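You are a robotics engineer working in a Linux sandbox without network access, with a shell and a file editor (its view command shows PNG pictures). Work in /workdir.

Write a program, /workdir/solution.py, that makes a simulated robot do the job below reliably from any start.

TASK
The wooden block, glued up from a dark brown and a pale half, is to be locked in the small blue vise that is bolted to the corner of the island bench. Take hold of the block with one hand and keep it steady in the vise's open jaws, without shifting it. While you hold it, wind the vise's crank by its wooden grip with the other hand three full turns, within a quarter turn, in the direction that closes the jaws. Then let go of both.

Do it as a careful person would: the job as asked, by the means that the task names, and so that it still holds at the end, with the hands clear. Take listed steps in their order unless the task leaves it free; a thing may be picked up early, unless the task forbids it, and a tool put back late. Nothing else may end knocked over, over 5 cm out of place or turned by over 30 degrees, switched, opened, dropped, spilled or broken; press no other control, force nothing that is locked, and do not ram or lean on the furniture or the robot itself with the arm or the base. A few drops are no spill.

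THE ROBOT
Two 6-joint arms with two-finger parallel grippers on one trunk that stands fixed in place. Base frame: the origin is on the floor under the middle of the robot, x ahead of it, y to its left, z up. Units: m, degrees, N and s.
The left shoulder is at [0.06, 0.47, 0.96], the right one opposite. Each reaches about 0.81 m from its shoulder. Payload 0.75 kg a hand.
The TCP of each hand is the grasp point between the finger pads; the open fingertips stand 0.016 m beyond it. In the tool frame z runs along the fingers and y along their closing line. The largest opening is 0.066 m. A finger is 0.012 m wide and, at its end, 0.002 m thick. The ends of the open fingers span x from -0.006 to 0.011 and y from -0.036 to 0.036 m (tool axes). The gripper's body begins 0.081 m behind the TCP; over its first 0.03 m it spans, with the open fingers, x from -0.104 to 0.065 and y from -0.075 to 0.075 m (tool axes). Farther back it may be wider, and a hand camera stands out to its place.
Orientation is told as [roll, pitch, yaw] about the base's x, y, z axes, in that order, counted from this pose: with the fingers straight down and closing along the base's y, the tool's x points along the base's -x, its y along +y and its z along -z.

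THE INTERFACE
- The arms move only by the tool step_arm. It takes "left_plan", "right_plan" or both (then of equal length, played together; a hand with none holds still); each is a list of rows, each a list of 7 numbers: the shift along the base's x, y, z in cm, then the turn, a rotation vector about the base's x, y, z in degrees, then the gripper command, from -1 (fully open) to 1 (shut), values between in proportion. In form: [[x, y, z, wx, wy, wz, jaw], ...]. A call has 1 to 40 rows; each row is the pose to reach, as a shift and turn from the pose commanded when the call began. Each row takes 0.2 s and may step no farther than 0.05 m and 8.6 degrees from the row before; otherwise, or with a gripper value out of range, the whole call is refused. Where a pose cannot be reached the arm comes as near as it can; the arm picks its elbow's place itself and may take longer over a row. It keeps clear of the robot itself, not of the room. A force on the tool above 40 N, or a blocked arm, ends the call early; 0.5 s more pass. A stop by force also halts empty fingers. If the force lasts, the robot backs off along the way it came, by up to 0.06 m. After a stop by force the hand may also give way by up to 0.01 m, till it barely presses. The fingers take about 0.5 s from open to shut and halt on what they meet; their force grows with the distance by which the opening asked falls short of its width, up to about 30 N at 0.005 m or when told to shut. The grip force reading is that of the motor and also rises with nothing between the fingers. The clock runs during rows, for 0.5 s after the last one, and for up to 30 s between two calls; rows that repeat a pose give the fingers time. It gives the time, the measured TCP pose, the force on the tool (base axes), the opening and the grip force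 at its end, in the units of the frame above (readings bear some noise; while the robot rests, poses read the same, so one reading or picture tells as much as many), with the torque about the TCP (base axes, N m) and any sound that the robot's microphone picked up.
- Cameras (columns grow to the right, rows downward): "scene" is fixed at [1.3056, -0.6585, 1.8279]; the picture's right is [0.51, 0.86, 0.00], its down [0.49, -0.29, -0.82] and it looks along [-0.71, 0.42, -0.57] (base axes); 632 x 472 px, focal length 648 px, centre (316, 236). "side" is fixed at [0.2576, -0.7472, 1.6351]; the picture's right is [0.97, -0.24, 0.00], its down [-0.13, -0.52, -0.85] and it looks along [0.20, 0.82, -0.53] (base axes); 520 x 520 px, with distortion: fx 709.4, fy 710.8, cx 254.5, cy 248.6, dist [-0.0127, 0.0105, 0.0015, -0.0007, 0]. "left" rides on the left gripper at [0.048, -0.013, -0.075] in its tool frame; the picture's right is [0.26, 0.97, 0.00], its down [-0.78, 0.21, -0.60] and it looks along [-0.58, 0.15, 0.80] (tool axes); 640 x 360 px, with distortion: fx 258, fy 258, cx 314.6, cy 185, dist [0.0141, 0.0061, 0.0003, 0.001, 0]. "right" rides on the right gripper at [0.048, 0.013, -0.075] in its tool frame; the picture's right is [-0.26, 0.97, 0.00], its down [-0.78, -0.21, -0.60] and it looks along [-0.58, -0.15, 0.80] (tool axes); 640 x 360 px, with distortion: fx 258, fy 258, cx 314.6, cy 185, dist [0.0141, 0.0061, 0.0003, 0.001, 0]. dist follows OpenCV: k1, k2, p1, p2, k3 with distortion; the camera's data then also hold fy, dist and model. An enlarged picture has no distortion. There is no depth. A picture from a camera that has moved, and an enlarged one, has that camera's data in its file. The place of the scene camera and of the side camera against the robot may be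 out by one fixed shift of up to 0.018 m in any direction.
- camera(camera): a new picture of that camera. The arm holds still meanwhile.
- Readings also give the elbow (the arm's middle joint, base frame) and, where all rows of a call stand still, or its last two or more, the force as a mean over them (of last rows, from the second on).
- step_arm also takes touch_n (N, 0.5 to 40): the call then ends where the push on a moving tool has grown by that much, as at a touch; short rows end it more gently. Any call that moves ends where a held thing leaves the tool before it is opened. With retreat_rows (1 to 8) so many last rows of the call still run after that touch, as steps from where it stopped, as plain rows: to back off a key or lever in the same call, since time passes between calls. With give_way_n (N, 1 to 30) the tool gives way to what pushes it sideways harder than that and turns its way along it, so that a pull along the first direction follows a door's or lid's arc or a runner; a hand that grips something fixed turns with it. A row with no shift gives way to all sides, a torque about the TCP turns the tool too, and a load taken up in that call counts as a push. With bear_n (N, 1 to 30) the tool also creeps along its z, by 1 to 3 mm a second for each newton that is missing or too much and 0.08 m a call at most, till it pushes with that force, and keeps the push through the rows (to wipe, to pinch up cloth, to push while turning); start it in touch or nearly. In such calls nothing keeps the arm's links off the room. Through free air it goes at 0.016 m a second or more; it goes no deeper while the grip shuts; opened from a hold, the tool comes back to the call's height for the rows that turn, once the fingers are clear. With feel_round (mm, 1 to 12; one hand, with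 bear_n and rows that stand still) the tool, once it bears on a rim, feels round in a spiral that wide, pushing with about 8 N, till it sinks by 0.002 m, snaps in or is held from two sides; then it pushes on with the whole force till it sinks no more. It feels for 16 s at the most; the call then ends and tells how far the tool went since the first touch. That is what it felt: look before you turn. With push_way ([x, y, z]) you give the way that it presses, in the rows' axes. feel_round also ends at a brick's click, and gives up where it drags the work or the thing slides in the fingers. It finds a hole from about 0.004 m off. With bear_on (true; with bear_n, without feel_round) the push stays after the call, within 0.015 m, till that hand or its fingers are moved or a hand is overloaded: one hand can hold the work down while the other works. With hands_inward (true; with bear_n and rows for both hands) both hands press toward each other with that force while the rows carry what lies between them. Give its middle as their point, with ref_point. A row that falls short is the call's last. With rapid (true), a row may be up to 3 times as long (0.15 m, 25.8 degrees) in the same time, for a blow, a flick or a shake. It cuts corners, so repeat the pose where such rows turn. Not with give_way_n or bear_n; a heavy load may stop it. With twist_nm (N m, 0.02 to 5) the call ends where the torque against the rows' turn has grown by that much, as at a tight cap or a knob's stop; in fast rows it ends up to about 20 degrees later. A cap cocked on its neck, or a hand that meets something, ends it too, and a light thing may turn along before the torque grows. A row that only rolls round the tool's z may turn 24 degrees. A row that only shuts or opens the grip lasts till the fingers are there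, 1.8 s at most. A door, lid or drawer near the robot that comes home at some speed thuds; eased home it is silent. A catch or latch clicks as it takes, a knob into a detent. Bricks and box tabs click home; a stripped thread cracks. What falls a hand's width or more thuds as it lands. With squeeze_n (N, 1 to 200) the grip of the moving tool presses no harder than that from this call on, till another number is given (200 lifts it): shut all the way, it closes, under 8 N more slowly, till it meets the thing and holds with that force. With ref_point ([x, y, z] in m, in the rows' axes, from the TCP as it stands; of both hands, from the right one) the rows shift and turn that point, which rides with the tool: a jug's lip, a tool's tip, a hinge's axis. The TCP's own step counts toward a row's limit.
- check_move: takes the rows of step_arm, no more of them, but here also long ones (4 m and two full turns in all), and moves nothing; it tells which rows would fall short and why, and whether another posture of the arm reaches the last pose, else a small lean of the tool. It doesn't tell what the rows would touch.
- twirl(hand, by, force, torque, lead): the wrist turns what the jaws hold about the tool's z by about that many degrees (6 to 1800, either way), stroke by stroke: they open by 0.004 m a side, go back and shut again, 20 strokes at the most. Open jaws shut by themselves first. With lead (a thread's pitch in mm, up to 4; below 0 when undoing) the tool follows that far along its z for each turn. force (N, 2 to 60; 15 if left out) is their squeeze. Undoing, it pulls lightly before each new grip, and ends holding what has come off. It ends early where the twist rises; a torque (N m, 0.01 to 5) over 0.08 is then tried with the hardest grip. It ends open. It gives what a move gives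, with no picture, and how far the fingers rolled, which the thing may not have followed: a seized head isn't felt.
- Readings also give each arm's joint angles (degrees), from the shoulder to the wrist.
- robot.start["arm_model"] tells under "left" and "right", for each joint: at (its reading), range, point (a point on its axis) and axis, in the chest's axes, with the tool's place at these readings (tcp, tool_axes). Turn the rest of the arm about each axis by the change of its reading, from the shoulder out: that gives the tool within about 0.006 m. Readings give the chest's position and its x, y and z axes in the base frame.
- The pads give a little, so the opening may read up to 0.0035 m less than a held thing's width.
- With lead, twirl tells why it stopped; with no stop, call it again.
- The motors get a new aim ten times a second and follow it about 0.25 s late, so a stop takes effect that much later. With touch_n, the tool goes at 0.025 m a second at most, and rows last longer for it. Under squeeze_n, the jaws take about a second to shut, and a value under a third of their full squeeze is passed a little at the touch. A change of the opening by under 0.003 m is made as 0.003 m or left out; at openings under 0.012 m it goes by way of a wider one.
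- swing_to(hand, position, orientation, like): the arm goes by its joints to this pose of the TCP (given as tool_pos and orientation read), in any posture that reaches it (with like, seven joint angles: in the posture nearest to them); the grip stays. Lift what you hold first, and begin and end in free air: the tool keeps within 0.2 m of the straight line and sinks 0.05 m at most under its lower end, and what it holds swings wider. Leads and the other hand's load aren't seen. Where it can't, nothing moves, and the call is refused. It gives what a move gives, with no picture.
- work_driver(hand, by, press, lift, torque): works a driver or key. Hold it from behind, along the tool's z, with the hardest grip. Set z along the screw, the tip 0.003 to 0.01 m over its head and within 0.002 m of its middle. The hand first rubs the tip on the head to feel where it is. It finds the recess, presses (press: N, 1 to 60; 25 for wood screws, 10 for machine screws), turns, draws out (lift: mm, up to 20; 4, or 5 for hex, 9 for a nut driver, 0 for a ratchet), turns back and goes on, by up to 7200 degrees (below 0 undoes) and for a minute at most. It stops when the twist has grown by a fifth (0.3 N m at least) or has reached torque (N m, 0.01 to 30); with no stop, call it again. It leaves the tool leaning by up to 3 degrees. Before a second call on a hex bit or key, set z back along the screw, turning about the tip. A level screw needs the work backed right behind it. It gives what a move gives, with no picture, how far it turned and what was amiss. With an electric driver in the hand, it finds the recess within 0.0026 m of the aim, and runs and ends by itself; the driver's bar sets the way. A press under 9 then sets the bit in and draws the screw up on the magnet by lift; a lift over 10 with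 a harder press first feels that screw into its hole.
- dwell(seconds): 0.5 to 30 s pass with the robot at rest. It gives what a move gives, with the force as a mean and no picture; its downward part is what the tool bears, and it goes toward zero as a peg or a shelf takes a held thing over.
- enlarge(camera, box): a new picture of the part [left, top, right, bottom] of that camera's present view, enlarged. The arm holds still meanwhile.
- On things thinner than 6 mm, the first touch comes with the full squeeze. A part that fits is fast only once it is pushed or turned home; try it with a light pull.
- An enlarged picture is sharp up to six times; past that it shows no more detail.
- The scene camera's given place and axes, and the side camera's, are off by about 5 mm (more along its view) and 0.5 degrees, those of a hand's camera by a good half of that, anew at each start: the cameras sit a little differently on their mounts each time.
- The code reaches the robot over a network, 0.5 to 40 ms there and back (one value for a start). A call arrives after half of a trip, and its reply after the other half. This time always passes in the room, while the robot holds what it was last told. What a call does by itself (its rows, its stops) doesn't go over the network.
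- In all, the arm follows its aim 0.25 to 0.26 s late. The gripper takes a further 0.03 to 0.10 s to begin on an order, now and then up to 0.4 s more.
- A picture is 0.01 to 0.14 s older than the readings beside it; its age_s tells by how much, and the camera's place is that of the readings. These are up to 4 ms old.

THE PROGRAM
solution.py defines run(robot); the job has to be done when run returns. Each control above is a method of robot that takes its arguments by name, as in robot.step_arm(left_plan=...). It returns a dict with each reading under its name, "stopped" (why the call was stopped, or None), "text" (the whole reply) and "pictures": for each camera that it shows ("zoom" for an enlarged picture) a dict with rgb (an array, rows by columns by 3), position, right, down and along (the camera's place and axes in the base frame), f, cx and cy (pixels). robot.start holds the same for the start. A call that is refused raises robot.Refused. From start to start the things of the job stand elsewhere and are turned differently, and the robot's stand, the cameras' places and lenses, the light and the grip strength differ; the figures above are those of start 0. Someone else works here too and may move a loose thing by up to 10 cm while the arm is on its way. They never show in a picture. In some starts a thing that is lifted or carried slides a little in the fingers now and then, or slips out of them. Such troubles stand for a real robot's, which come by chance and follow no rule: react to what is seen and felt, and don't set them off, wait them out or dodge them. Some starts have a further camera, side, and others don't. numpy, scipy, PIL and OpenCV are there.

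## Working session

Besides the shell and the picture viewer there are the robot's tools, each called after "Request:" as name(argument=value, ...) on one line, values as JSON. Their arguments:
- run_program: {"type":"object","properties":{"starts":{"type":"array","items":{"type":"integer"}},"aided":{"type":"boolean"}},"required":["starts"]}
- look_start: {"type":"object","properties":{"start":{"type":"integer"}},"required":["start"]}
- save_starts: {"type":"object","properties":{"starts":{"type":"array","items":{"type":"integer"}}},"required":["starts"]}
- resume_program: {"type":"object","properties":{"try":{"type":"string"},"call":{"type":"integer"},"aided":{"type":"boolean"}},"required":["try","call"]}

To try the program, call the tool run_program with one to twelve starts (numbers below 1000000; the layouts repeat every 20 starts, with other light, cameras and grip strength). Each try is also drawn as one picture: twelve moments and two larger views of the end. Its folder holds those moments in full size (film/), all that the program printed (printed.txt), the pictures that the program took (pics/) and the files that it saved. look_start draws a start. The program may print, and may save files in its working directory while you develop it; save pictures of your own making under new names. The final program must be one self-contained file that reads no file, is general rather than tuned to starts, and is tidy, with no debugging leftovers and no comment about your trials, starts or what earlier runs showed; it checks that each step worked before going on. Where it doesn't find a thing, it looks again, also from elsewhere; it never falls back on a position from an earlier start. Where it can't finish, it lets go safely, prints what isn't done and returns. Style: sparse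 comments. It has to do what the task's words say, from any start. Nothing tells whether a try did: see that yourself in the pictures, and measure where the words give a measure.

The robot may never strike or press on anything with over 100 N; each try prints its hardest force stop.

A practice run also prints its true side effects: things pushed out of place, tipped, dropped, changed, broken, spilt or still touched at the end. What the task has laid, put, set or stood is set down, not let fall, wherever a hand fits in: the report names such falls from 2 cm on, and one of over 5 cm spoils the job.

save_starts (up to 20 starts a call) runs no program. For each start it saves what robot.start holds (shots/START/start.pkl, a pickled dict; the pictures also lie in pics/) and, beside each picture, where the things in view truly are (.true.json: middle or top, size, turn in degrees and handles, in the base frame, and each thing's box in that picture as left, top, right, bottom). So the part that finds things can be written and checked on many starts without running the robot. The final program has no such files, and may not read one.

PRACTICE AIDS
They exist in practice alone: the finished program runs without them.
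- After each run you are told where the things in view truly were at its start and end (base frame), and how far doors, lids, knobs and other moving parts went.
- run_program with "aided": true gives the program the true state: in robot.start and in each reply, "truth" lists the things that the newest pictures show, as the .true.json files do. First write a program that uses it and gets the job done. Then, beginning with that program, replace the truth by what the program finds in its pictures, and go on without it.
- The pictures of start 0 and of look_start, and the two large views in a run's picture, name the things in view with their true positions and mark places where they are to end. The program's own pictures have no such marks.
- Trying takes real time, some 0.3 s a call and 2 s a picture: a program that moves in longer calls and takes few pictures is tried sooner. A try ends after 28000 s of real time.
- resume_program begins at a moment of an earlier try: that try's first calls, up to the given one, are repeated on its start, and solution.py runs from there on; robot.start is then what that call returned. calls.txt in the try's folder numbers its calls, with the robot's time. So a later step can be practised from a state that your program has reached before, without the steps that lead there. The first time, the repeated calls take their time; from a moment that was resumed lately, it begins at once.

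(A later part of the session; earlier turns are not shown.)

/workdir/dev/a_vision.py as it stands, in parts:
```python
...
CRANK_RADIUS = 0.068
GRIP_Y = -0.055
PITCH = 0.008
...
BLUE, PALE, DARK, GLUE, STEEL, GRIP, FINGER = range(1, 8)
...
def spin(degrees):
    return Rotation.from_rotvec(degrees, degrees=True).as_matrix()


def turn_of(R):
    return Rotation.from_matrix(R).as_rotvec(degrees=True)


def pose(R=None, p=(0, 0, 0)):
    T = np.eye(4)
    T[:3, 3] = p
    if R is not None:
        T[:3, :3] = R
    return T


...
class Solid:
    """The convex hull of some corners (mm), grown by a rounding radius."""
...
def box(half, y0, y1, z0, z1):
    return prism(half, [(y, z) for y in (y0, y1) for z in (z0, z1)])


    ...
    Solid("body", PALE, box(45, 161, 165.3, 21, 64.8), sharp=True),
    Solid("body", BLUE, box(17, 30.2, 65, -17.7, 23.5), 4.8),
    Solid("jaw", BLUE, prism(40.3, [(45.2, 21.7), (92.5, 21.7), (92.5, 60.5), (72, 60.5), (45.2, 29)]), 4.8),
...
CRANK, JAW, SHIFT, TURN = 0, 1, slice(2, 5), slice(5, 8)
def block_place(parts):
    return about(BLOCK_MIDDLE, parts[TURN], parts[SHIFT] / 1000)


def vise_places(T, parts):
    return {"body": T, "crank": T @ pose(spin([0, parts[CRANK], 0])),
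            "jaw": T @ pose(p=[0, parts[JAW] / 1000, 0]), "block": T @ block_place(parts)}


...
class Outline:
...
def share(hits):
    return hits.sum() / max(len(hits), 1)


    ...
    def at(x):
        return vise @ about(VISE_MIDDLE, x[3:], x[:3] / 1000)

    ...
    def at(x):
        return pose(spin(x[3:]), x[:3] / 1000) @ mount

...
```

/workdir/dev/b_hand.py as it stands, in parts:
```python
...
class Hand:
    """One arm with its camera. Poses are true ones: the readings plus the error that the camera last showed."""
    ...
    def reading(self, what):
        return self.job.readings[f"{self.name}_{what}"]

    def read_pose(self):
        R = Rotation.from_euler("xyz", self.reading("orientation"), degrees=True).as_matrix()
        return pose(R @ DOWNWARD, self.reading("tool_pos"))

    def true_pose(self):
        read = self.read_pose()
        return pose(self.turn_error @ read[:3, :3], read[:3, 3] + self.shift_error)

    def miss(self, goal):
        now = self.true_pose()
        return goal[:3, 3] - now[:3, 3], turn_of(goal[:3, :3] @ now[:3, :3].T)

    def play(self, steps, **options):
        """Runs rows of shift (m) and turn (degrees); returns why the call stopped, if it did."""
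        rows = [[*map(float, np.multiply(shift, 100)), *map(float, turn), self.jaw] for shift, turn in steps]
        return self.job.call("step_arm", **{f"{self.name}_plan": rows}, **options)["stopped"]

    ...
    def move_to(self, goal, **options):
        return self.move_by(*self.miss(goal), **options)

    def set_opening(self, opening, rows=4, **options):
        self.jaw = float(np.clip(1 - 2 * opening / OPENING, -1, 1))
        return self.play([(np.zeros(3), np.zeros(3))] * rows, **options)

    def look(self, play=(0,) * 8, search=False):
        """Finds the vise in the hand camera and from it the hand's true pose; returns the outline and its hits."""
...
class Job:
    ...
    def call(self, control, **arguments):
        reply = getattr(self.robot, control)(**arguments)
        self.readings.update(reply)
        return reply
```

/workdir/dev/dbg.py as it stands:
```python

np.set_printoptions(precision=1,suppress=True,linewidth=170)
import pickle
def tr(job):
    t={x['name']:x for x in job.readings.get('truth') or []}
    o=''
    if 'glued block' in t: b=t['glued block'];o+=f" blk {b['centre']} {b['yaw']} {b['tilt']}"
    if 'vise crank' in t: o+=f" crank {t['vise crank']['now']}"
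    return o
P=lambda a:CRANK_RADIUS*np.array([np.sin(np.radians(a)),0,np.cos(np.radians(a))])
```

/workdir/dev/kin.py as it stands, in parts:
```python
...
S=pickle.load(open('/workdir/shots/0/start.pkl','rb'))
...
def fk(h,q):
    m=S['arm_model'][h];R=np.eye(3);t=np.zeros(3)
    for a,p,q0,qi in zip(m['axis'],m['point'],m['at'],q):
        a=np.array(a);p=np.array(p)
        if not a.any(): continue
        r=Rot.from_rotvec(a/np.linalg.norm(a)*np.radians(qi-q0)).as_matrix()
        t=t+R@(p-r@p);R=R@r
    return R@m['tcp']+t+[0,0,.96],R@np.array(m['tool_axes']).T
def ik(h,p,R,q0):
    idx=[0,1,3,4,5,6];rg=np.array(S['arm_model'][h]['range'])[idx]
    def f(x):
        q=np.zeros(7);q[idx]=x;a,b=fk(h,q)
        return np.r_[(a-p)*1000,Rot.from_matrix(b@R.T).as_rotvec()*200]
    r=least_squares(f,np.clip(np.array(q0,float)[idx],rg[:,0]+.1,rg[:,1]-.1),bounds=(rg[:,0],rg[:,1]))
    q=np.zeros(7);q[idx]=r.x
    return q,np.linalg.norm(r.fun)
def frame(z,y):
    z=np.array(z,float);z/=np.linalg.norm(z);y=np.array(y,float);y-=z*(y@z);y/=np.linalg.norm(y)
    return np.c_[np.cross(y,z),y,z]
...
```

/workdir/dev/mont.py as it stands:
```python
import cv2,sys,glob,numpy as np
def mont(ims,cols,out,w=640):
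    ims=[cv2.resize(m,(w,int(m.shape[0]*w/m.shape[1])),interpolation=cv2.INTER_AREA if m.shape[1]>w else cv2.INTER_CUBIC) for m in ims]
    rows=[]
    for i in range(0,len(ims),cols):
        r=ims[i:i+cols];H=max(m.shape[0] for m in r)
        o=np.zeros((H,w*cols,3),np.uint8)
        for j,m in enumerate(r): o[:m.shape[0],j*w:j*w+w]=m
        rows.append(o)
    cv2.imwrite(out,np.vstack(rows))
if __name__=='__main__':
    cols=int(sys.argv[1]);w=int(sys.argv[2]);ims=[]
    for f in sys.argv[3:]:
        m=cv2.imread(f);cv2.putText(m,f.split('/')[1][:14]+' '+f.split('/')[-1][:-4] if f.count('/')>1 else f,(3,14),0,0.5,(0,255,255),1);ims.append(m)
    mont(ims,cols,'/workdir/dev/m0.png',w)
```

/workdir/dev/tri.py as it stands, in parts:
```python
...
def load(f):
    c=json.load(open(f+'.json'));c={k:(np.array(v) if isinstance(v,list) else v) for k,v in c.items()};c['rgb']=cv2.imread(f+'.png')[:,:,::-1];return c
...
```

View /workdir/start0/pics/000_scene.png

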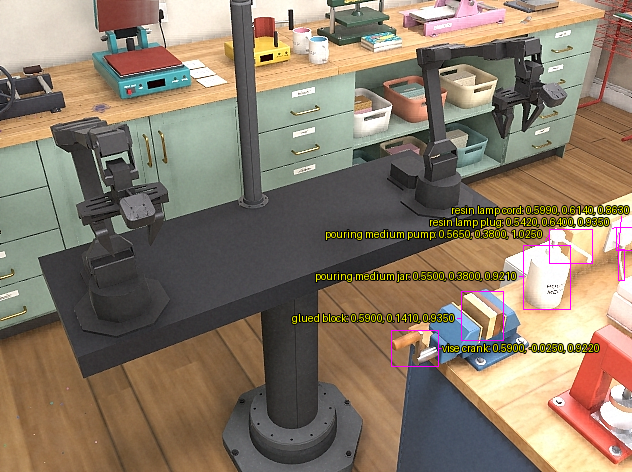

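```bash
cd /workdir && python3 dev/mont.py 2 640 runs/006_start8/pics/{044,047,049,051,054,060}_right.png && cat runs/006_start8/calls.txt | cut -c1-150 | tail -28
```

```text
29 35.1 s step_arm
30 35.1 s camera
31 37.0 s step_arm
32 37.0 s camera
33 38.8 s step_arm
34 38.8 s camera
35 40.9 s step_arm
36 40.9 s camera
37 42.3 s step_arm
38 42.3 s camera
39 47.1 s step_arm
40 47.1 s camera
41 49.5 s step_arm
42 49.5 s camera
43 51.8 s step_arm
44 51.8 s camera
45 53.4 s step_arm
46 53.5 s camera
47 54.9 s step_arm
48 54.9 s camera
49 55.8 s step_arm
50 55.9 s camera
51 57.0 s step_arm
52 57.0 s camera
53 58.8 s step_arm
54 58.8 s camera
55 60.9 s step_arm
56 61.0 s camera
```

View /workdir/dev/m0.png

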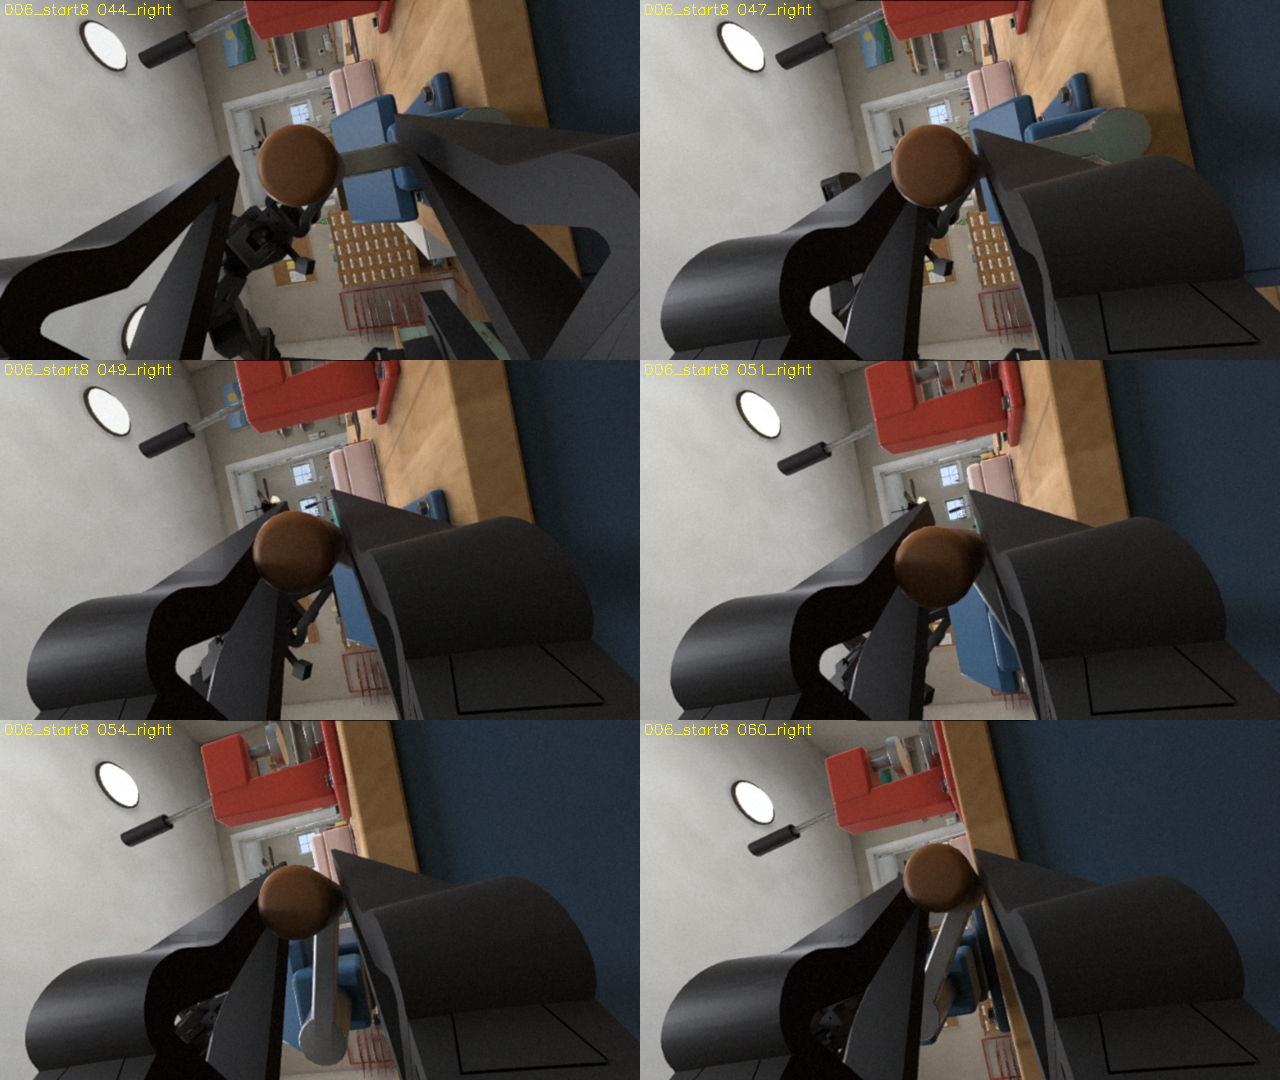

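```bash
cd /workdir && cat > dev/k2.py <<'E'
from kin import *
np.set_printoptions(precision=0,suppress=True,linewidth=150)
m=S['arm_model']['right']
print(m['range']);print(m['axis']);print(m['point']);print(m['at'],m['tcp'])
print([ (t['name'],{k:v for k,v in t.items() if k not in('name',)}) for t in (S.get('truth') or []) if 'vise' in t['name']])
for X,Y in((.54,0),(.59,0),(.54,.05)):
  for al in (0,10):
    a=np.radians(al)
    R=frame([np.sin(a),np.cos(a),0],[0,0,-1])
    q=[30,35,0,85,-35,-50,-65];out=[]
    for th in np.radians(np.arange(0,360,45)):
        q,er=ik('right',np.array([X+.068*np.sin(th),Y-.057,.89+.068*np.cos(th)]),R,q);out.append(np.r_[q,er])
    print(X,Y,al);print(np.array(out))
E
cd dev && python3 k2.py; python3 - <<'E'
import json,glob
for t in json.load(open(glob.glob('/workdir/shots/8/*scene.true.json')[0] if glob.glob('/workdir/shots/8/*scene.true.json') else glob.glob('/workdir/shots/8/**/*scene*.true.json',recursive=True)[0])):
    if isinstance(t,dict) and ('vise' in t['name'] or 'block' in t['name']): print(t)
E
```

```text
[[-175.0, 175.0], [-104.0, 70.0], [0.0, 0.0], [2.0, 178.0], [-175.0, 175.0], [-105.0, 126.0], [-175.0, 175.0]]
[[0.0, 0.0, 1.0], [0.0005, 1.0, 0.0], [0.0, 0.0, 0.0], [0.0005, 1.0, 0.0], [0.9488, -0.0005, 0.3158], [0.0004, 1.0, 0.0005], [-0.0089, 0.0005, -1.0]]
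[[0.06, -0.47, -0.0481], [0.06, -0.47, 0.0], [0.06, -0.47, 0.0], [0.0175, -0.47, 0.3029], [0.2073, -0.4701, 0.366], [0.3022, -0.4701, 0.3976], [0.3012, -0.4701, 0.2929]]
[-0.03, -19.21, 0.0, 90.8, 0.03, 108.91, 0.16] [0.3005, -0.47, 0.1979]
[]
0.54 0 0
[[ 24.  49.   0.  71. -77. -69. -33.   0.]
 [ 22.  61.   0.  51. -81. -70. -24.   0.]
 [ 21.  70.   0.  42. -82. -69. -24.   6.]
 [ 22.  70.   0.  52. -78. -69. -34.  10.]
 [ 24.  67.   0.  64. -74. -72. -44.   0.]
 [ 26.  58.   0.  81. -69. -73. -52.   0.]
 [ 27.  49.   0.  90. -69. -72. -52.   0.]
 [ 26.  45.   0.  86. -72. -70. -43.   0.]]
0.54 0 10
[[ 26.  44.   0.  82. -67. -62. -42.   0.]
 [ 24.  54.   0.  66. -72. -61. -35.   0.]
 [ 23.  64.   0.  55. -72. -62. -34.   0.]
 [ 24.  67.   0.  60. -68. -64. -42.   0.]
 [ 26.  63.   0.  75. -62. -67. -54.   0.]
 [ 29.  54.   0.  90. -57. -69. -61.   0.]
 [ 30.  45.   0.  98. -56. -67. -60.   0.]
 [ 29.  40.   0.  94. -61. -64. -52.   0.]]
0.59 0 0
[[ 22.  60.   0.  50. -82. -69. -21.   0.]
 [ 21.  70.   0.  32. -85. -67. -13.  16.]
 [ 21.  70.   0.  39. -83. -63. -20.  39.]
 [ 21.  70.   0.  47. -80. -64. -29.  40.]
 [ 22.  70.   0.  54. -77. -68. -36.  19.]
 [ 24.  65.   0.  65. -74. -72. -42.   0.]
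 [ 25.  55.   0.  75. -73. -71. -43.   0.]
 [ 24.  52.   0.  70. -77. -70. -35.   0.]]
0.59 0 10
[[ 24.  52.   0.  65. -73. -61. -32.   0.]
 [ 22.  66.   0.  41. -80. -60. -20.   0.]
 [ 22.  70.   0.  41. -78. -58. -24.  17.]
 [ 22.  70.   0.  50. -72. -59. -34.  20.]
 [ 24.  70.   0.  58. -68. -64. -43.   1.]
 [ 26.  60.   0.  76. -62. -66. -52.   0.]
 [ 27.  51.   0.  85. -62. -65. -52.   0.]
 [ 26.  47.   0.  81. -66. -62. -44.   0.]]
0.54 0.05 0
[[ 29.  54.   0.  62. -77. -64. -29.   0.]
 [ 27.  68.   0.  37. -83. -64. -17.   0.]
 [ 26.  70.   0.  41. -80. -62. -23.  20.]
 [ 27.  70.   0.  49. -76. -62. -32.  23.]
 [ 29.  70.   0.  57. -72. -66. -41.   5.]
 [ 31.  61.   0.  73. -67. -68. -49.   0.]
 [ 33.  52.   0.  82. -66. -67. -49.   0.]
 [ 31.  48.   0.  78. -70. -65. -41.   0.]]
0.54 0.05 10
[[ 31.  48.   0.  73. -66. -56. -39.   0.]
 [ 28.  59.   0.  56. -72. -56. -30.   0.]
 [ 27.  70.   0.  43. -73. -56. -28.   0.]
 [ 29.  70.   0.  52. -67. -57. -39.   5.]
 [ 31.  66.   0.  66. -60. -61. -51.   0.]
 [ 34.  57.   0.  82. -54. -63. -59.   0.]
 [ 35.  48.   0.  90. -53. -62. -58.   0.]
 [ 34.  44.   0.  87. -58. -58. -50.   0.]]
```

```bash
cd /workdir && cat > dev/e6.py <<'E'
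def run(robot):
    job=Job(robot);R=Hand(job,'right');Z=np.zeros(3)
    R.play([(Z,Z)])
    T0=R.read_pose();log=[];C=[T0.copy()]
    def mv(tag,d,w,n=4,quiet=False):
        d=np.array(d,float);w=np.array(w,float)
        st=R.play([(d*k/n,w*k/n) for k in range(1,n+1)])
        C[0]=pose(spin(w)@C[0][:3,:3],C[0][:3,3]+d)
        T=R.read_pose()
        log.append(dict(tag=tag,C=C[0].copy(),T=T,q=R.reading('joint angles'),F=R.reading('force'),M=R.reading('moment'),gap=R.reading('finger_gap'),st=st))
        if not quiet or st: print(tag,'lag',(C[0][:3,3]-T[:3,3])*1000,'turn',turn_of(T[:3,:3]@T0[:3,:3].T),'F',R.reading('force'),'M',R.reading('moment'),R.reading('finger_gap'),R.reading('grasp_force'),st or '')
    mv('0',Z,Z,1)
    for sq in (5,30):
        R.set_opening(0,6,squeeze_n=sq);mv(f'shut{sq}',Z,Z,1)
        for w in (20,-20,-20,20,20,-20):
            mv(f'{sq} {w}',Z,[0,w,0])
        job.call('camera',camera='right');print(tr(job))
    R.set_opening(.066)
    mv('back',[0,-.06,0],Z,quiet=True)
    for a0 in range(0,375,15):
        mv(f'free {a0+15}',P(a0+15)-P(a0),Z,2,True)
    rng=np.random.default_rng(0);at=np.zeros(6)
    for i in range(40):
        to=np.r_[rng.uniform(-.06,.03),rng.uniform(-.05,0),rng.uniform(-.1,.02),rng.uniform(-12,12,3)]
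        mv('rand',to[:3]-at[:3],turn_of(spin(to[3:])@spin(at[3:]).T),6,True);at=to
    pickle.dump(log,open('log.pkl','wb'))
E
cat dev/a_vision.py dev/b_hand.py dev/dbg.py dev/e6.py > solution.py
```

```text
(no output)
```

Request:
resume_program(try="006_start8", call=38, aided=true)

```text
start 8: the program ran to its end; ended at 165 s after 87 calls; force stops 0; side effects: glue up is still touched; picture: runs/008_start8/film.png
truly, at the start (base frame, m): glued block middle [0.54, 0.141, 0.935], turned 0.0 degrees; vise crank middle [0.54, -0.025, 0.922], turned to 0.0 degrees (shut 0.0, open 1800.0); vise jaw middle [0.54, 0.066, 0.917], slid to 0.0 (shut -0.001, open 0.041); pouring medium pump middle [0.515, 0.38, 1.025], slid to -0.0 (shut 0.0, open 0.013); pouring medium jar middle [0.5, 0.38, 0.921], turned 90.0 degrees
truly, at the end (base frame, m): glued block middle [0.54, 0.142, 0.935], turned 0.0 degrees; vise crank middle [0.544, -0.025, 0.922], turned to 8.0 degrees (shut 0.0, open 1800.0); vise jaw middle [0.54, 0.066, 0.917], slid to 0.0002 (shut -0.001, open 0.041); pouring medium pump middle [0.515, 0.38, 1.025], slid to -0.0 (shut 0.0, open 0.013); pouring medium jar middle [0.5, 0.38, 0.921], turned 90.0 degrees; badge press ram middle [0.84, 0.21, 0.946], slid to -0.0 (shut -0.001, open 0.036); badge press lever middle [0.802, 0.246, 1.143], turned to -0.0 degrees (shut 0.0, open 80.0); badge press die tray middle [0.857, 0.21, 0.876], slid to 0.0 (shut 0.0, open 0.085); resin lamp middle [0.7, 0.55, 0.902], turned 90.0 degrees
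truly, parts that move: vise crank turns from 0 (shut) to 1800 (open) degrees: 0 at the start, 0 to 9.6 on the way, 8 at the end; vise jaw slides from -1 (shut) to 41 (open) mm: 0 at the start, 0 to 0.2 on the way, 0.2 at the end; pouring medium pump slides from 0 (shut) to 13 (open) mm: -0 at the start, -0 to -0 on the way, -0 at the end; badge press ram slides from -1 (shut) to 36 (open) mm: -0 at the start, -0 to -0 on the way, -0 at the end; badge press lever turns from 0 (shut) to 80 (open) degrees: -0 at the start, -0 to -0 on the way, -0 at the end; badge press die tray slides from 0 (shut) to 85 (open) mm: 0 at the start, 0 to 0 on the way, 0 at the end
0 lag [-0.1 -0.2 -0.1] turn [0. 0. 0.] F [-10.5, -9.8, 3.5] M [0.26, -0.21, 0.21] 0.0661 0.1 
shut5 lag [-0.8 -0.7  1.5] turn [-0.4  0.1 -0.2] F [-7.5, -8.0, 1.3] M [0.36, -0.18, 0.15] 0.02 6.8 
5 20 lag [-2.6  0.5  0.9] turn [ 0.3 19.9 -0.5] F [-4.3, -5.2, -0.1] M [0.4, -0.25, 0.15] 0.02 7.4 
5 -20 lag [-1.7 -2.   1.6] turn [-0.6  0.3 -0.2] F [2.1, 2.5, 3.6] M [-0.38, 0.3, -0.1] 0.02 7.0 
5 -20 lag [ 2.7 -3.3  2.9] turn [ -0.2 -18.9   0.5] F [-11.5, -6.1, 5.8] M [-0.37, 0.36, -0.09] 0.02 7.0 
5 20 lag [-3.7 -2.6  1.9] turn [ 0.2 -0.8 -0.2] F [8.3, 5.0, -0.1] M [0.38, -0.32, 0.03] 0.0197 6.3 
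5 20 lag [-2.7 -0.3 -0.8] turn [ 0.2 19.6 -0.4] F [-2.6, -4.9, 0.2] M [0.41, -0.24, 0.22] 0.02 5.4 
5 -20 lag [-1.1 -2.8  1.7] turn [-0.5  0.7 -0. ] F [4.7, 3.9, 2.8] M [-0.39, 0.26, -0.11] 0.02 5.7 
 blk [0.54, 0.143, 0.935] 0.0 1 crank 6.7
shut30 lag [-1.  -2.8  1.8] turn [-0.5  0.5 -0. ] F [-1.3, 0.4, 3.0] M [-0.36, 0.32, -0.23] 0.0194 32.4 
30 20 lag [-2.6 -1.  -1.3] turn [-0.2 18.8 -0. ] F [-2.9, -3.1, -0.1] M [0.22, -0.55, 0.1] 0.0194 32.3 
30 -20 lag [-0.8 -2.8  1.8] turn [-0.2  1.3  0. ] F [3.2, 2.2, 3.6] M [-0.25, 0.48, -0.1] 0.0197 33.1 
30 -20 lag [ 3.2 -4.2  4.1] turn [  0.3 -17.8   0.8] F [-16.0, -9.4, 7.3] M [-0.05, 0.7, -0.19] 0.0197 33.2 
30 20 lag [-4.2 -3.1  2.6] turn [-0.2 -0.9 -0.1] F [12.2, 6.5, -2.9] M [0.5, -0.56, 0.15] 0.0194 32.3 
30 20 lag [-2.6 -1.  -1.3] turn [-0.2 18.6 -0.2] F [-1.3, -2.9, 0.7] M [0.18, -0.44, 0.13] 0.0197 32.3 
30 -20 lag [-1.  -3.1  1.9] turn [-0.3  0.9 -0.2] F [2.2, 1.2, 3.3] M [-0.42, 0.46, -0.07] 0.0197 32.6 
 blk [0.54, 0.143, 0.935] 0.0 1 crank 8.0
```

```bash
cd /workdir/dev && cat > k3.py <<'E'
from kin import *
import kin
kin.S=pickle.load(open('/workdir/shots/8/start.pkl','rb'))
np.set_printoptions(precision=2,suppress=True,linewidth=170)
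L=pickle.load(open('/workdir/runs/008_start8/log.pkl','rb'))
idx=[0,1,3,4,5,6]
def jac(q):
    p,R=fk('right',q);J=[]
    for i in idx:
        d=np.array(q,float);d[i]+=.01;a,b=fk('right',d)
        J.append(np.r_[a-p,Rot.from_matrix(b@R.T).as_rotvec()]/np.radians(.01))
    return np.array(J).T
D=[];TAU=[];DQ=[];prev=None
for l in L:
    q=np.array(l['q']);J=jac(q)
    e=np.r_[l['C'][:3,3]-l['T'][:3,3],Rot.from_matrix(l['C'][:3,:3]@l['T'][:3,:3].T).as_rotvec()]
    dq=np.linalg.solve(J,e);tau=-J.T@np.r_[l['F'],l['M']]
    v=q[idx]-prev if prev is not None else np.zeros(6);prev=q[idx]
    p,_=fk('right',q)
    if not l['tag'].startswith('rand'): print(f"{l['tag']:9s}",'tau',tau,'dq',np.degrees(dq),'v',np.round(v),'fk',((p-l['T'][:3,3])*1000).round(0))
    D.append(dq);TAU.append(tau);DQ.append(v)
D,TAU,DQ=map(np.array,(D,TAU,DQ))
for j in range(6):
    A=np.c_[D[:,j],np.ones(len(D))];k,*_=np.linalg.lstsq(A,TAU[:,j],rcond=None)
    m=np.arange(len(D))>16
    print(j,'kp',k,'res',np.std(TAU[:,j]-A@k).round(3),'fric+',np.median(TAU[m&(DQ[:,j]>1),j]).round(2),np.std(TAU[m&(DQ[:,j]>1),j]).round(2),'fric-',np.median(TAU[m&(DQ[:,j]<-1),j]).round(2),np.std(TAU[m&(DQ[:,j]<-1),j]).round(2))
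E
python3 k3.py
```

```text
0         tau [-0.11  2.46 -1.24  0.38  1.25  0.04] dq [-0.01 -0.01  0.06  0.   -0.04 -0.02] v [0. 0. 0. 0. 0. 0.] fk [ 0. -0.  0.]
shut5     tau [ 0.4   1.11 -1.38  0.17  0.76 -0.04] dq [-0.1  -0.13  0.23 -0.14 -0.57  0.16] v [ 0.  0. -0.  0.  0. -0.] fk [ 0. -0.  1.]
5 20      tau [ 0.47  0.33 -1.06  0.12  0.34  0.03] dq [ 0.05 -0.34  0.25 -0.99 -0.01  0.8 ] v [ -1.  -3.  -2. -15.  12.  30.] fk [ 1. -0. -0.]
5 -20     tau [-0.17  1.84  1.66 -0.22  0.17 -0.05] dq [-0.17 -0.22  0.66  0.09 -1.17 -0.13] v [  1.   3.   2.  14. -12. -30.] fk [ 0. -0. -0.]
5 -20     tau [-2.03  3.05 -0.71  0.7   1.32 -0.1 ] dq [-0.38  0.   -0.05  0.25 -0.73 -0.86] v [ -0.   5.  -1.   4. -14. -20.] fk [0. 0. 0.]
5 20      tau [ 1.18  0.5   2.44 -0.64  0.16  0.06] dq [-0.07 -1.1   1.22 -0.59  0.36  0.95] v [ 0. -4.  0. -3. 13. 19.] fk [ 0.  0. -1.]
5 20      tau [ 0.98  0.54 -0.58  0.    0.33  0.03] dq [-0.02 -0.25  0.43 -0.88 -0.17  0.91] v [ -1.  -4.  -1. -15.  14.  31.] fk [ 0.  0. -0.]
5 -20     tau [ 0.3   1.38  1.98 -0.35 -0.06 -0.01] dq [-0.21 -0.22  0.74  0.41 -1.26 -0.78] v [  1.   4.   2.  14. -12. -29.] fk [ 0. -0.  0.]
shut30    tau [-0.52  1.43  0.58 -0.07  0.12 -0.08] dq [-0.22 -0.27  0.71  0.31 -1.11 -0.58] v [ 0.  0.  0.  0. -0. -0.] fk [ 1. -0. -0.]
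30 20     tau [ 0.12  0.49 -0.39  0.31  0.35  0.37] dq [ 0.02 -0.35  0.61 -0.47  0.08  1.42] v [ -1.  -4.  -2. -15.  12.  29.] fk [ 0. -0. -1.]
30 -20    tau [ 0.44  1.78  1.75 -0.52  0.11 -0.27] dq [-0.22 -0.17  0.69  0.5  -1.35 -1.55] v [  1.   3.   2.  15. -11. -28.] fk [ 1. -0. -0.]
30 -20    tau [-2.36  3.84 -1.3   0.55  1.92 -0.54] dq [-0.44 -0.08  0.03  0.41 -0.92 -2.17] v [ -0.   5.  -1.   4. -15. -20.] fk [-0.  0. -0.]
30 20     tau [ 2.04 -0.99  2.41 -0.71 -0.27  0.2 ] dq [-0.05 -1.17  1.45 -0.22 -0.02  0.95] v [ 0. -4.  0. -3. 13. 17.] fk [ 0.  0. -0.]
30 20     tau [0.68 0.9  0.15 0.12 0.32 0.3 ] dq [-0.08 -0.32  0.48 -1.19  0.02  2.19] v [ -1.  -4.  -1. -15.  13.  30.] fk [ 0. -0.  0.]
30 -20    tau [ 0.46  1.5   1.25 -0.33 -0.05 -0.16] dq [-0.32 -0.23  0.7  -0.01 -1.34 -0.77] v [  1.   4.   2.  14. -12. -28.] fk [-0.  1. -0.]
back      tau [ 1.51 -4.68  0.76 -0.7  -2.38  0.01] dq [-0.64 -1.84  0.92 -0.73 -1.09  0.44] v [-7. -3.  9. -6. -7.  1.] fk [-0. -0. -0.]
free 15   tau [-2.59  2.37 -1.85  1.02  1.8   0.01] dq [-0.46  0.28 -0.18 -0.2  -0.29  0.07] v [-1.  0. -3. -2.  0.  2.] fk [ 0. -0. -0.]
free 30   tau [-2.1   3.17 -1.23  0.81  2.05  0.  ] dq [-0.45  0.28 -0.14 -0.09 -0.39 -0.01] v [-1.  3. -4. -2.  0.  2.] fk [-0.  0.  0.]
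free 45   tau [-2.38  2.32 -1.94  0.97  1.93 -0.03] dq [-0.31  0.26 -0.14  0.05 -0.32 -0.1 ] v [-1.  3. -4. -1.  0.  1.] fk [ 0.  0. -0.]
free 60   tau [-2.42  2.14 -1.94  0.94  1.37 -0.03] dq [-0.43  0.19 -0.26 -0.16 -0.68  0.12] v [-0.  3. -3. -0.  0.  0.] fk [0. 0. 0.]
free 75   tau [-2.7   3.25 -1.28  0.86  1.69 -0.05] dq [-0.37  0.1  -0.03 -0.01 -0.75 -0.34] v [-0.  3. -3. -0. -1.  0.] fk [ 0.  0. -0.]
free 90   tau [-2.17  2.8  -1.46  0.94  1.53  0.04] dq [-0.43  0.26 -0.21  0.13 -0.9  -0.42] v [-0.  2. -1.  0. -1. -1.] fk [-0. -0. -0.]
free 105  tau [-1.58  3.87 -0.81  0.78  1.79  0.07] dq [-0.33  0.45 -0.45  0.07 -0.87 -0.36] v [ 0.  2. -0.  1. -2. -2.] fk [ 0. -0. -0.]
free 120  tau [ 0.28  2.98  2.17 -0.47  0.24  0.03] dq [-0.04  0.35  0.5   0.1  -0.75 -0.4 ] v [ 0.  2.  0.  2. -2. -2.] fk [-0. -0. -0.]
free 135  tau [ 0.87  2.18  2.19 -0.65 -0.18  0.01] dq [-0.05  0.43  0.41  0.1  -0.63 -0.29] v [ 1.  1.  2.  2. -2. -3.] fk [-0. -0. -0.]
free 150  tau [ 1.61  2.98  2.61 -0.86  0.    0.06] dq [ 0.01  0.56  0.46  0.2  -0.77 -0.41] v [ 1.  0.  3.  2. -2. -2.] fk [ 0. -1.  0.]
free 165  tau [ 1.28  1.6   2.14 -0.75 -0.43  0.01] dq [-0.01  0.26  0.49  0.12 -0.75 -0.42] v [ 1.  0.  3.  2. -2. -2.] fk [-0.  1. -0.]
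free 180  tau [ 1.51 -2.21  1.02 -0.76 -1.89  0.02] dq [ 0.02 -0.73  0.54  0.11 -0.74 -0.36] v [ 1.  0.  4.  2. -2. -2.] fk [-0.  0. -1.]
free 195  tau [ 1.64 -5.57 -0.45 -0.68 -3.08  0.01] dq [-0.15 -1.52  0.43 -0.1  -0.76 -0.19] v [ 1. -1.  4.  2. -2. -2.] fk [ 0.  0. -1.]
free 210  tau [ 1.53 -5.47 -0.06 -0.74 -3.07 -0.  ] dq [-0.07 -1.54  0.54 -0.04 -0.72 -0.26] v [ 1. -2.  4.  2. -1. -1.] fk [-0. -0. -0.]
free 225  tau [ 1.51 -5.21  0.05 -0.73 -2.93  0.  ] dq [-0.05 -1.31  0.46 -0.   -0.84 -0.35] v [ 1. -3.  4.  1. -0. -1.] fk [ 0. -0.  0.]
free 240  tau [ 1.31 -5.59 -0.4  -0.55 -2.48  0.01] dq [-0.16 -1.33  0.63 -0.15 -0.69 -0.27] v [ 1. -3.  3.  1.  0. -0.] fk [0. 0. 0.]
free 255  tau [ 1.4  -6.08 -0.65 -0.48 -2.44  0.09] dq [ 0.06 -1.39  0.81  0.04 -0.46 -0.09] v [ 0. -3.  2.  0.  1.  0.] fk [ 0. -0.  0.]
free 270  tau [ 1.23 -5.59 -0.62 -0.47 -2.16  0.08] dq [ 0.12 -1.37  0.8   0.   -0.49  0.02] v [ 0. -3.  1.  0.  2.  1.] fk [ 0.  0. -0.]
free 285  tau [ 0.47 -5.55 -0.44 -0.3  -2.05 -0.01] dq [-0.26 -1.2   0.58 -0.18 -0.57  0.01] v [ 0. -3.  0. -1.  2.  1.] fk [-0.  0. -0.]
free 300  tau [-0.61 -5.09 -4.19  0.71 -1.38  0.01] dq [-0.32 -1.42 -0.05 -0.13 -0.48 -0.07] v [-0. -2. -0. -1.  3.  2.] fk [-0.  1. -0.]
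free 315  tau [-1.19 -4.89 -4.11  0.89 -1.18 -0.  ] dq [-0.54 -1.62 -0.07 -0.39 -0.46  0.17] v [-1. -1. -2. -2.  3.  2.] fk [-0.  0. -0.]
free 330  tau [-0.82 -5.32 -4.47  0.86 -1.32 -0.01] dq [-0.51 -1.77 -0.   -0.25 -0.37  0.08] v [-1. -0. -3. -2.  2.  2.] fk [ 0. -1.  0.]
free 345  tau [-1.31 -2.46 -3.5   0.94 -0.18  0.01] dq [-0.49 -0.99  0.15 -0.14 -0.52 -0.05] v [-1.  0. -4. -2.  2.  3.] fk [ 0. -0.  0.]
free 360  tau [-2.04  2.49 -1.78  0.91  1.69  0.01] dq [-0.42  0.13  0.11 -0.09 -0.37 -0.06] v [-1.  0. -4. -2.  1.  3.] fk [ 0. -0.  0.]
free 375  tau [-1.78  2.22 -1.94  0.84  1.67 -0.05] dq [-0.45  0.18  0.03 -0.13 -0.36 -0.02] v [-1.  2. -4. -2.  1.  2.] fk [ 0.  0. -0.]
0 kp [261.63   0.89] res 1.16 fric+ 1.28 0.96 fric- -1.78 1.07
1 kp [206.46   1.46] res 1.111 fric+ 2.91 0.58 fric- -5.12 0.51
2 kp [133.27  -1.22] res 1.542 fric+ 0.17 1.3 fric- -1.94 1.25
3 kp [-30.83   0.13] res 0.7 fric+ -0.56 0.56 fric- 0.88 0.47
4 kp [29.43  0.24] res 1.614 fric+ -0.83 1.54 fric- 0.07 1.81
5 kp [7.48 0.01] res 0.067 fric+ 0.0 0.04 fric- 0.01 0.03
```

```bash
cd /workdir/dev && cat > k4.py <<'E'
from kin import *
np.set_printoptions(precision=0,suppress=True,linewidth=170)
rg=np.array(S['arm_model']['right']['range'])
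for X,Y in((.59,0),(.54,.05)):
  for al in (35,45):
    a=np.radians(al)
    R0_=frame([np.sin(a),np.cos(a),0],[0,0,-1])
    print(X,Y,al,'phi',list(range(-45,106,15)))
    for th in range(0,360,45):
        row=[];t=np.radians(th)
        for ph in range(-45,106,15):
            R=Rot.from_rotvec([0,ph,0],degrees=True).as_matrix()@R0_
            q,er=ik('right',np.array([X+.068*np.sin(t),Y-.04,.89+.068*np.cos(t)]),R,[30,35,0,85,-35-ph*.7,-50,-65+ph*1.5])
            row.append('    --     ' if er>1 else f'{q[1]:3.0f}/{q[3]:3.0f}/{q[5]:3.0f}')
        print(f'{th:3d}',' '.join(row))
E
python3 k4.py; python3 - <<'E'
import pickle
for s in range(20):
    S=pickle.load(open(f'/workdir/shots/{s}/start.pkl','rb'));m=S['arm_model']['right']
    print(s,S['chest position'],m['point'][1],S['right_tool_pos'],S['left_tool_pos'])
E
```

```text
0.59 0 35 phi [-45, -30, -15, 0, 15, 30, 45, 60, 75, 90, 105]
  0  59/ 70/-70  53/ 77/-62  48/ 81/-52  44/ 82/-42  41/ 81/-32  40/ 77/-27  41/ 70/-31  44/ 60/-41  50/ 47/-55  63/ 21/-72     --     
 45  70/ 50/-63  63/ 59/-57  58/ 65/-48  53/ 67/-39  51/ 66/-31  50/ 61/-28  52/ 52/-35  58/ 37/-48     --          --          --     
 90     --          --       68/ 54/-48  63/ 58/-40  60/ 58/-32  59/ 53/-29  62/ 44/-35  70/ 23/-50     --          --          --     
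135     --          --          --       66/ 62/-45  63/ 63/-36  61/ 60/-31  62/ 53/-32  66/ 41/-42     --          --          --     
180     --          --       68/ 71/-61  62/ 76/-52  58/ 77/-42  56/ 76/-34  55/ 71/-31  57/ 63/-35  61/ 52/-46  70/ 34/-60     --     
225     --       65/ 81/-75  60/ 86/-67  54/ 90/-57  50/ 91/-46  48/ 89/-36  46/ 86/-31  47/ 79/-33  50/ 71/-41  55/ 61/-53  62/ 47/-66
270  61/ 84/-82  56/ 90/-75  50/ 95/-65  45/ 97/-55  41/ 97/-43  39/ 95/-33  38/ 91/-28  39/ 85/-32  42/ 77/-41  46/ 67/-53  53/ 56/-65
315  56/ 83/-77  50/ 89/-69  45/ 92/-59  41/ 94/-48  37/ 93/-37  35/ 90/-28  35/ 85/-27  37/ 78/-35  41/ 68/-46  47/ 57/-59  55/ 42/-72
0.59 0 45 phi [-45, -30, -15, 0, 15, 30, 45, 60, 75, 90, 105]
  0  61/ 70/-73  54/ 78/-64  48/ 83/-52  42/ 85/-38  39/ 83/-24  38/ 79/-14  39/ 70/-22  43/ 58/-39  51/ 40/-58     --          --     
 45     --       63/ 62/-58  57/ 69/-48  51/ 71/-35  48/ 70/-21  47/ 64/-16  50/ 54/-27  57/ 35/-47     --          --          --     
 90     --          --       66/ 59/-47  60/ 63/-36  57/ 63/-23  56/ 58/-17  58/ 47/-27  69/ 21/-49     --          --          --     
135     --          --          --       64/ 66/-42  60/ 68/-29  57/ 64/-19  58/ 57/-22  63/ 42/-37     --          --          --     
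180     --          --       68/ 74/-62  61/ 79/-51  56/ 80/-37  53/ 79/-24  52/ 73/-18  54/ 64/-28  60/ 50/-44     --          --     
225     --       67/ 81/-79  60/ 88/-68  54/ 92/-56  49/ 93/-41  45/ 91/-27  44/ 87/-18  45/ 79/-23  48/ 69/-38  55/ 55/-55  66/ 34/-73
270  64/ 82/-87  57/ 90/-79  51/ 96/-67  45/ 99/-54  40/ 99/-38  37/ 96/-23  36/ 91/-15  37/ 84/-23  41/ 74/-39  47/ 61/-55  56/ 45/-72
315  58/ 82/-82  51/ 89/-72  45/ 94/-60  40/ 96/-46  35/ 95/-30  33/ 91/-16  33/ 85/-16  36/ 76/-29  41/ 64/-46  48/ 48/-64  64/ 19/-84
0.54 0.05 35 phi [-45, -30, -15, 0, 15, 30, 45, 60, 75, 90, 105]
  0  57/ 74/-69  51/ 80/-61  46/ 84/-51  42/ 85/-40  39/ 84/-29  38/ 81/-21  39/ 75/-23  41/ 66/-33  46/ 56/-46  53/ 41/-61     --     
 45  67/ 57/-64  60/ 66/-57  55/ 71/-48  51/ 73/-37  48/ 72/-27  47/ 68/-22  48/ 60/-27  52/ 49/-39  60/ 31/-55     --          --     
 90     --          --       64/ 61/-48  60/ 65/-39  57/ 65/-29  55/ 61/-24  56/ 54/-27  61/ 42/-39     --          --          --     
135     --          --       69/ 63/-53  64/ 68/-44  60/ 69/-34  58/ 67/-27  58/ 61/-26  60/ 52/-34  67/ 37/-47     --          --     
180     --          --       66/ 75/-61  61/ 79/-52  57/ 81/-41  54/ 79/-31  53/ 76/-26  54/ 69/-29  57/ 60/-39  63/ 48/-51     --     
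225  70/ 76/-81  64/ 83/-75  59/ 88/-66  54/ 91/-56  50/ 93/-45  47/ 92/-34  45/ 88/-26  45/ 83/-27  48/ 76/-34  52/ 67/-46  57/ 56/-58
270  60/ 86/-82  55/ 92/-74  50/ 96/-65  45/ 98/-54  41/ 98/-42  38/ 97/-30  37/ 93/-23  38/ 88/-25  40/ 81/-34  44/ 72/-46  49/ 63/-58
315  54/ 85/-76  49/ 91/-68  44/ 94/-58  40/ 96/-46  36/ 95/-34  34/ 92/-24  34/ 88/-20  35/ 81/-27  38/ 73/-38  43/ 64/-51  49/ 53/-63
0.54 0.05 45 phi [-45, -30, -15, 0, 15, 30, 45, 60, 75, 90, 105]
  0  59/ 73/-74  53/ 81/-64  47/ 85/-53  42/ 87/-38  38/ 85/-23  36/ 81/ -8  37/ 74/-15  40/ 63/-32  47/ 49/-51  61/ 21/-73     --     
 45  69/ 56/-67  61/ 67/-59  55/ 73/-48  50/ 75/-35  46/ 74/-20  45/ 69/ -9  46/ 60/-20  52/ 46/-39     --          --          --     
 90     --          --       64/ 64/-49  58/ 68/-36  54/ 68/-22  53/ 63/-11  54/ 55/-19  60/ 39/-38     --          --          --     
135     --          --       69/ 65/-55  63/ 70/-43  58/ 71/-29  55/ 69/-16  55/ 62/-14  59/ 51/-29  67/ 31/-50     --          --     
180     --          --       67/ 75/-63  61/ 80/-51  55/ 82/-37  52/ 81/-23  51/ 76/-13  52/ 69/-21  56/ 57/-37  64/ 40/-56     --     
225     --       66/ 81/-78  60/ 88/-68  54/ 92/-56  48/ 93/-41  45/ 92/-26  43/ 88/-13  44/ 82/-16  46/ 73/-31  52/ 61/-47  60/ 46/-64
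270  64/ 83/-87  57/ 90/-78  51/ 95/-67  45/ 98/-53  40/ 99/-38  37/ 96/-22  35/ 92/ -9  36/ 85/-17  39/ 77/-32  44/ 66/-48  51/ 53/-64
315  57/ 83/-81  51/ 90/-72  45/ 94/-60  40/ 96/-46  35/ 95/-30  33/ 92/-14  32/ 86/ -8  34/ 78/-23  38/ 68/-40  45/ 55/-57  54/ 38/-73
0 [0.0001, -0.0, 0.96] [0.06, -0.47, 0.0] [0.3005, -0.4702, 1.1578] [0.3003, 0.4701, 1.1578]
1 [0.0001, -0.0001, 0.9601] [0.06, -0.47, 0.0] [0.3005, -0.4701, 1.1583] [0.2548, 0.657, 1.1769]
2 [0.0, -0.0001, 0.96] [0.06, -0.47, 0.0] [0.2667, -0.1146, 1.1832] [0.3003, 0.4698, 1.1792]
3 [0.0, 0.0001, 0.9598] [0.06, -0.47, 0.0] [0.2619, -0.1249, 1.1836] [0.3007, 0.4704, 1.1584]
4 [0.0001, -0.0001, 0.9602] [0.06, -0.47, 0.0] [0.2619, -0.1247, 1.184] [0.2544, 0.6572, 1.1741]
5 [0.0002, 0.0001, 0.9602] [0.06, -0.47, 0.0] [0.2611, -0.1263, 1.1838] [0.3003, 0.4701, 1.1588]
6 [0.0001, -0.0001, 0.9599] [0.06, -0.47, 0.0] [0.3008, -0.4702, 1.1581] [0.2549, 0.6568, 1.1786]
7 [0.0, 0.0001, 0.9601] [0.06, -0.47, 0.0] [0.3006, -0.4704, 1.1582] [0.2553, 0.6566, 1.177]
8 [-0.0, 0.0001, 0.9599] [0.06, -0.47, 0.0] [0.267, -0.1145, 1.1827] [0.2697, 0.1074, 1.1831]
9 [-0.0002, -0.0001, 0.9602] [0.06, -0.47, 0.0] [0.3005, -0.4704, 1.1583] [0.2689, 0.1099, 1.1834]
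10 [-0.0001, 0.0, 0.96] [0.06, -0.47, 0.0] [0.2584, -0.1326, 1.1842] [0.2535, 0.1425, 1.1835]
11 [-0.0, -0.0, 0.96] [0.06, -0.47, 0.0] [0.3006, -0.4696, 1.1588] [0.2552, 0.6568, 1.1766]
12 [0.0001, 0.0001, 0.96] [0.06, -0.47, 0.0] [0.2631, -0.1222, 1.1836] [0.3001, 0.4704, 1.1792]
13 [-0.0001, -0.0001, 0.9602] [0.06, -0.47, 0.0] [0.2687, -0.1096, 1.183] [0.2694, 0.1078, 1.1826]
14 [0.0002, 0.0001, 0.96] [0.06, -0.47, 0.0] [0.3008, -0.4694, 1.1583] [0.2701, 0.1078, 1.183]
15 [-0.0001, 0.0001, 0.9601] [0.06, -0.47, 0.0] [0.3005, -0.4703, 1.1588] [0.2548, 0.6566, 1.1768]
16 [-0.0, 0.0, 0.9598] [0.06, -0.47, 0.0] [0.3006, -0.4701, 1.1582] [0.3005, 0.4707, 1.1577]
17 [0.0001, -0.0001, 0.9598] [0.06, -0.47, 0.0] [0.3004, -0.4701, 1.1585] [0.2925, 0.2002, 1.1843]
18 [-0.0002, 0.0001, 0.96] [0.06, -0.47, 0.0] [0.3004, -0.4703, 1.1586] [0.2551, 0.6569, 1.1781]
19 [0.0, -0.0002, 0.9599] [0.06, -0.47, 0.0] [0.2683, -0.1112, 1.183] [0.2528, 0.1428, 1.1846]
```

```bash
cd /workdir && python3 - <<'E'
s=open('dev/a_vision.py').read()
s=s.replace('Solid("body", BLUE, box(17, 30.2, 65, -17.7, 23.5), 4.8),','Solid("jaw", BLUE, box(17, 30.2, 65, -17.7, 23.5), 4.8),')
s=s.replace('''    return {"body": T, "crank": T @ pose(spin([0, parts[CRANK], 0])),
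            "jaw": T @ pose(p=[0, parts[JAW] / 1000, 0]), "block": T @ block_place(parts)}''','''    jaw = T @ pose(p=[0, PITCH * parts[CRANK] / 360 + parts[JAW] / 1000, 0])
    return {"body": T, "jaw": jaw, "crank": jaw @ pose(spin([0, parts[CRANK], 0])), "block": T @ block_place(parts)}''')
open('dev/a_vision.py','w').write(s)
E
cat > dev/e7.py <<'E'
def crank_truth(job):
    for x in job.readings.get('truth') or []:
        if x['name']=='vise crank': return x['now']
def run(robot):
    job=Job(robot);R=Hand(job,'right');Z=np.zeros(3)
    job.vise=pose(p=[.54,0,.89])
    R.play([(Z,Z)])
    R.look(search=True)
    a=np.radians(35);PH=20;RR=spin([0,PH,0])@frame([np.sin(a),np.cos(a),0],[0,0,-1])
    U=spin([0,PH,0])@[1,0,0];N=spin([0,PH,0])@[0,0,1]
    G=lambda t:job.vise[:3,3]+P(t)+[0,GRIP_Y+PITCH*t/360,0]
    H=pose(RR,G(0))
    for i in range(3):
        R.move_to(H);o,h=R.look();print('at',R.miss(H)[0]*1000,R.miss(H)[1],share(h),R.shift_error*1000)
    R.set_opening(0,6,squeeze_n=14)
    log=[];th=0;cmd=np.zeros(3);p0=R.read_pose()[:3,3]
    for i in range(90):
        pic=job.call('camera',camera='right')['pictures']['right']
        t=crank_truth(job)
        if t is None: print('no truth');t=th+15
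        th=t
        T=R.true_pose();off=T[:3,3]-G(th);F=np.array(R.reading('force'))
        log.append(dict(pic=pic,read=R.read_pose(),th=th,gap=R.reading('finger_gap'),F=F,mount=R.mount,true=T))
        print(f"{th:6.1f} u {off@U*1000:5.1f} n {off@N*1000:5.1f} y {off[1]*1000:5.1f} lag",(cmd-R.read_pose()[:3,3]+p0)*1000,'F',F,'gap',R.reading('finger_gap'),R.reading('grasp_force'),'rot',R.miss(H)[1])
        if th>400 or abs(off@U)>.02: break
        r=P(th)/CRANK_RADIUS
        fix=-np.clip(.5*(off@U),-.002,.002)*U*(U@r)**2+.0007*(F@N)*(N@r)**2*N
        D=20
        steps=[(G(th+D*k/3)-G(th)+fix*k/3,Z) for k in range(1,4)]
        st=R.play(steps);cmd+=steps[-1][0]
        if st: print(st);break
    pickle.dump(log,open('log.pkl','wb'))
E
cat dev/a_vision.py dev/b_hand.py dev/dbg.py dev/e7.py > solution.py
```

```text
(no output)
```

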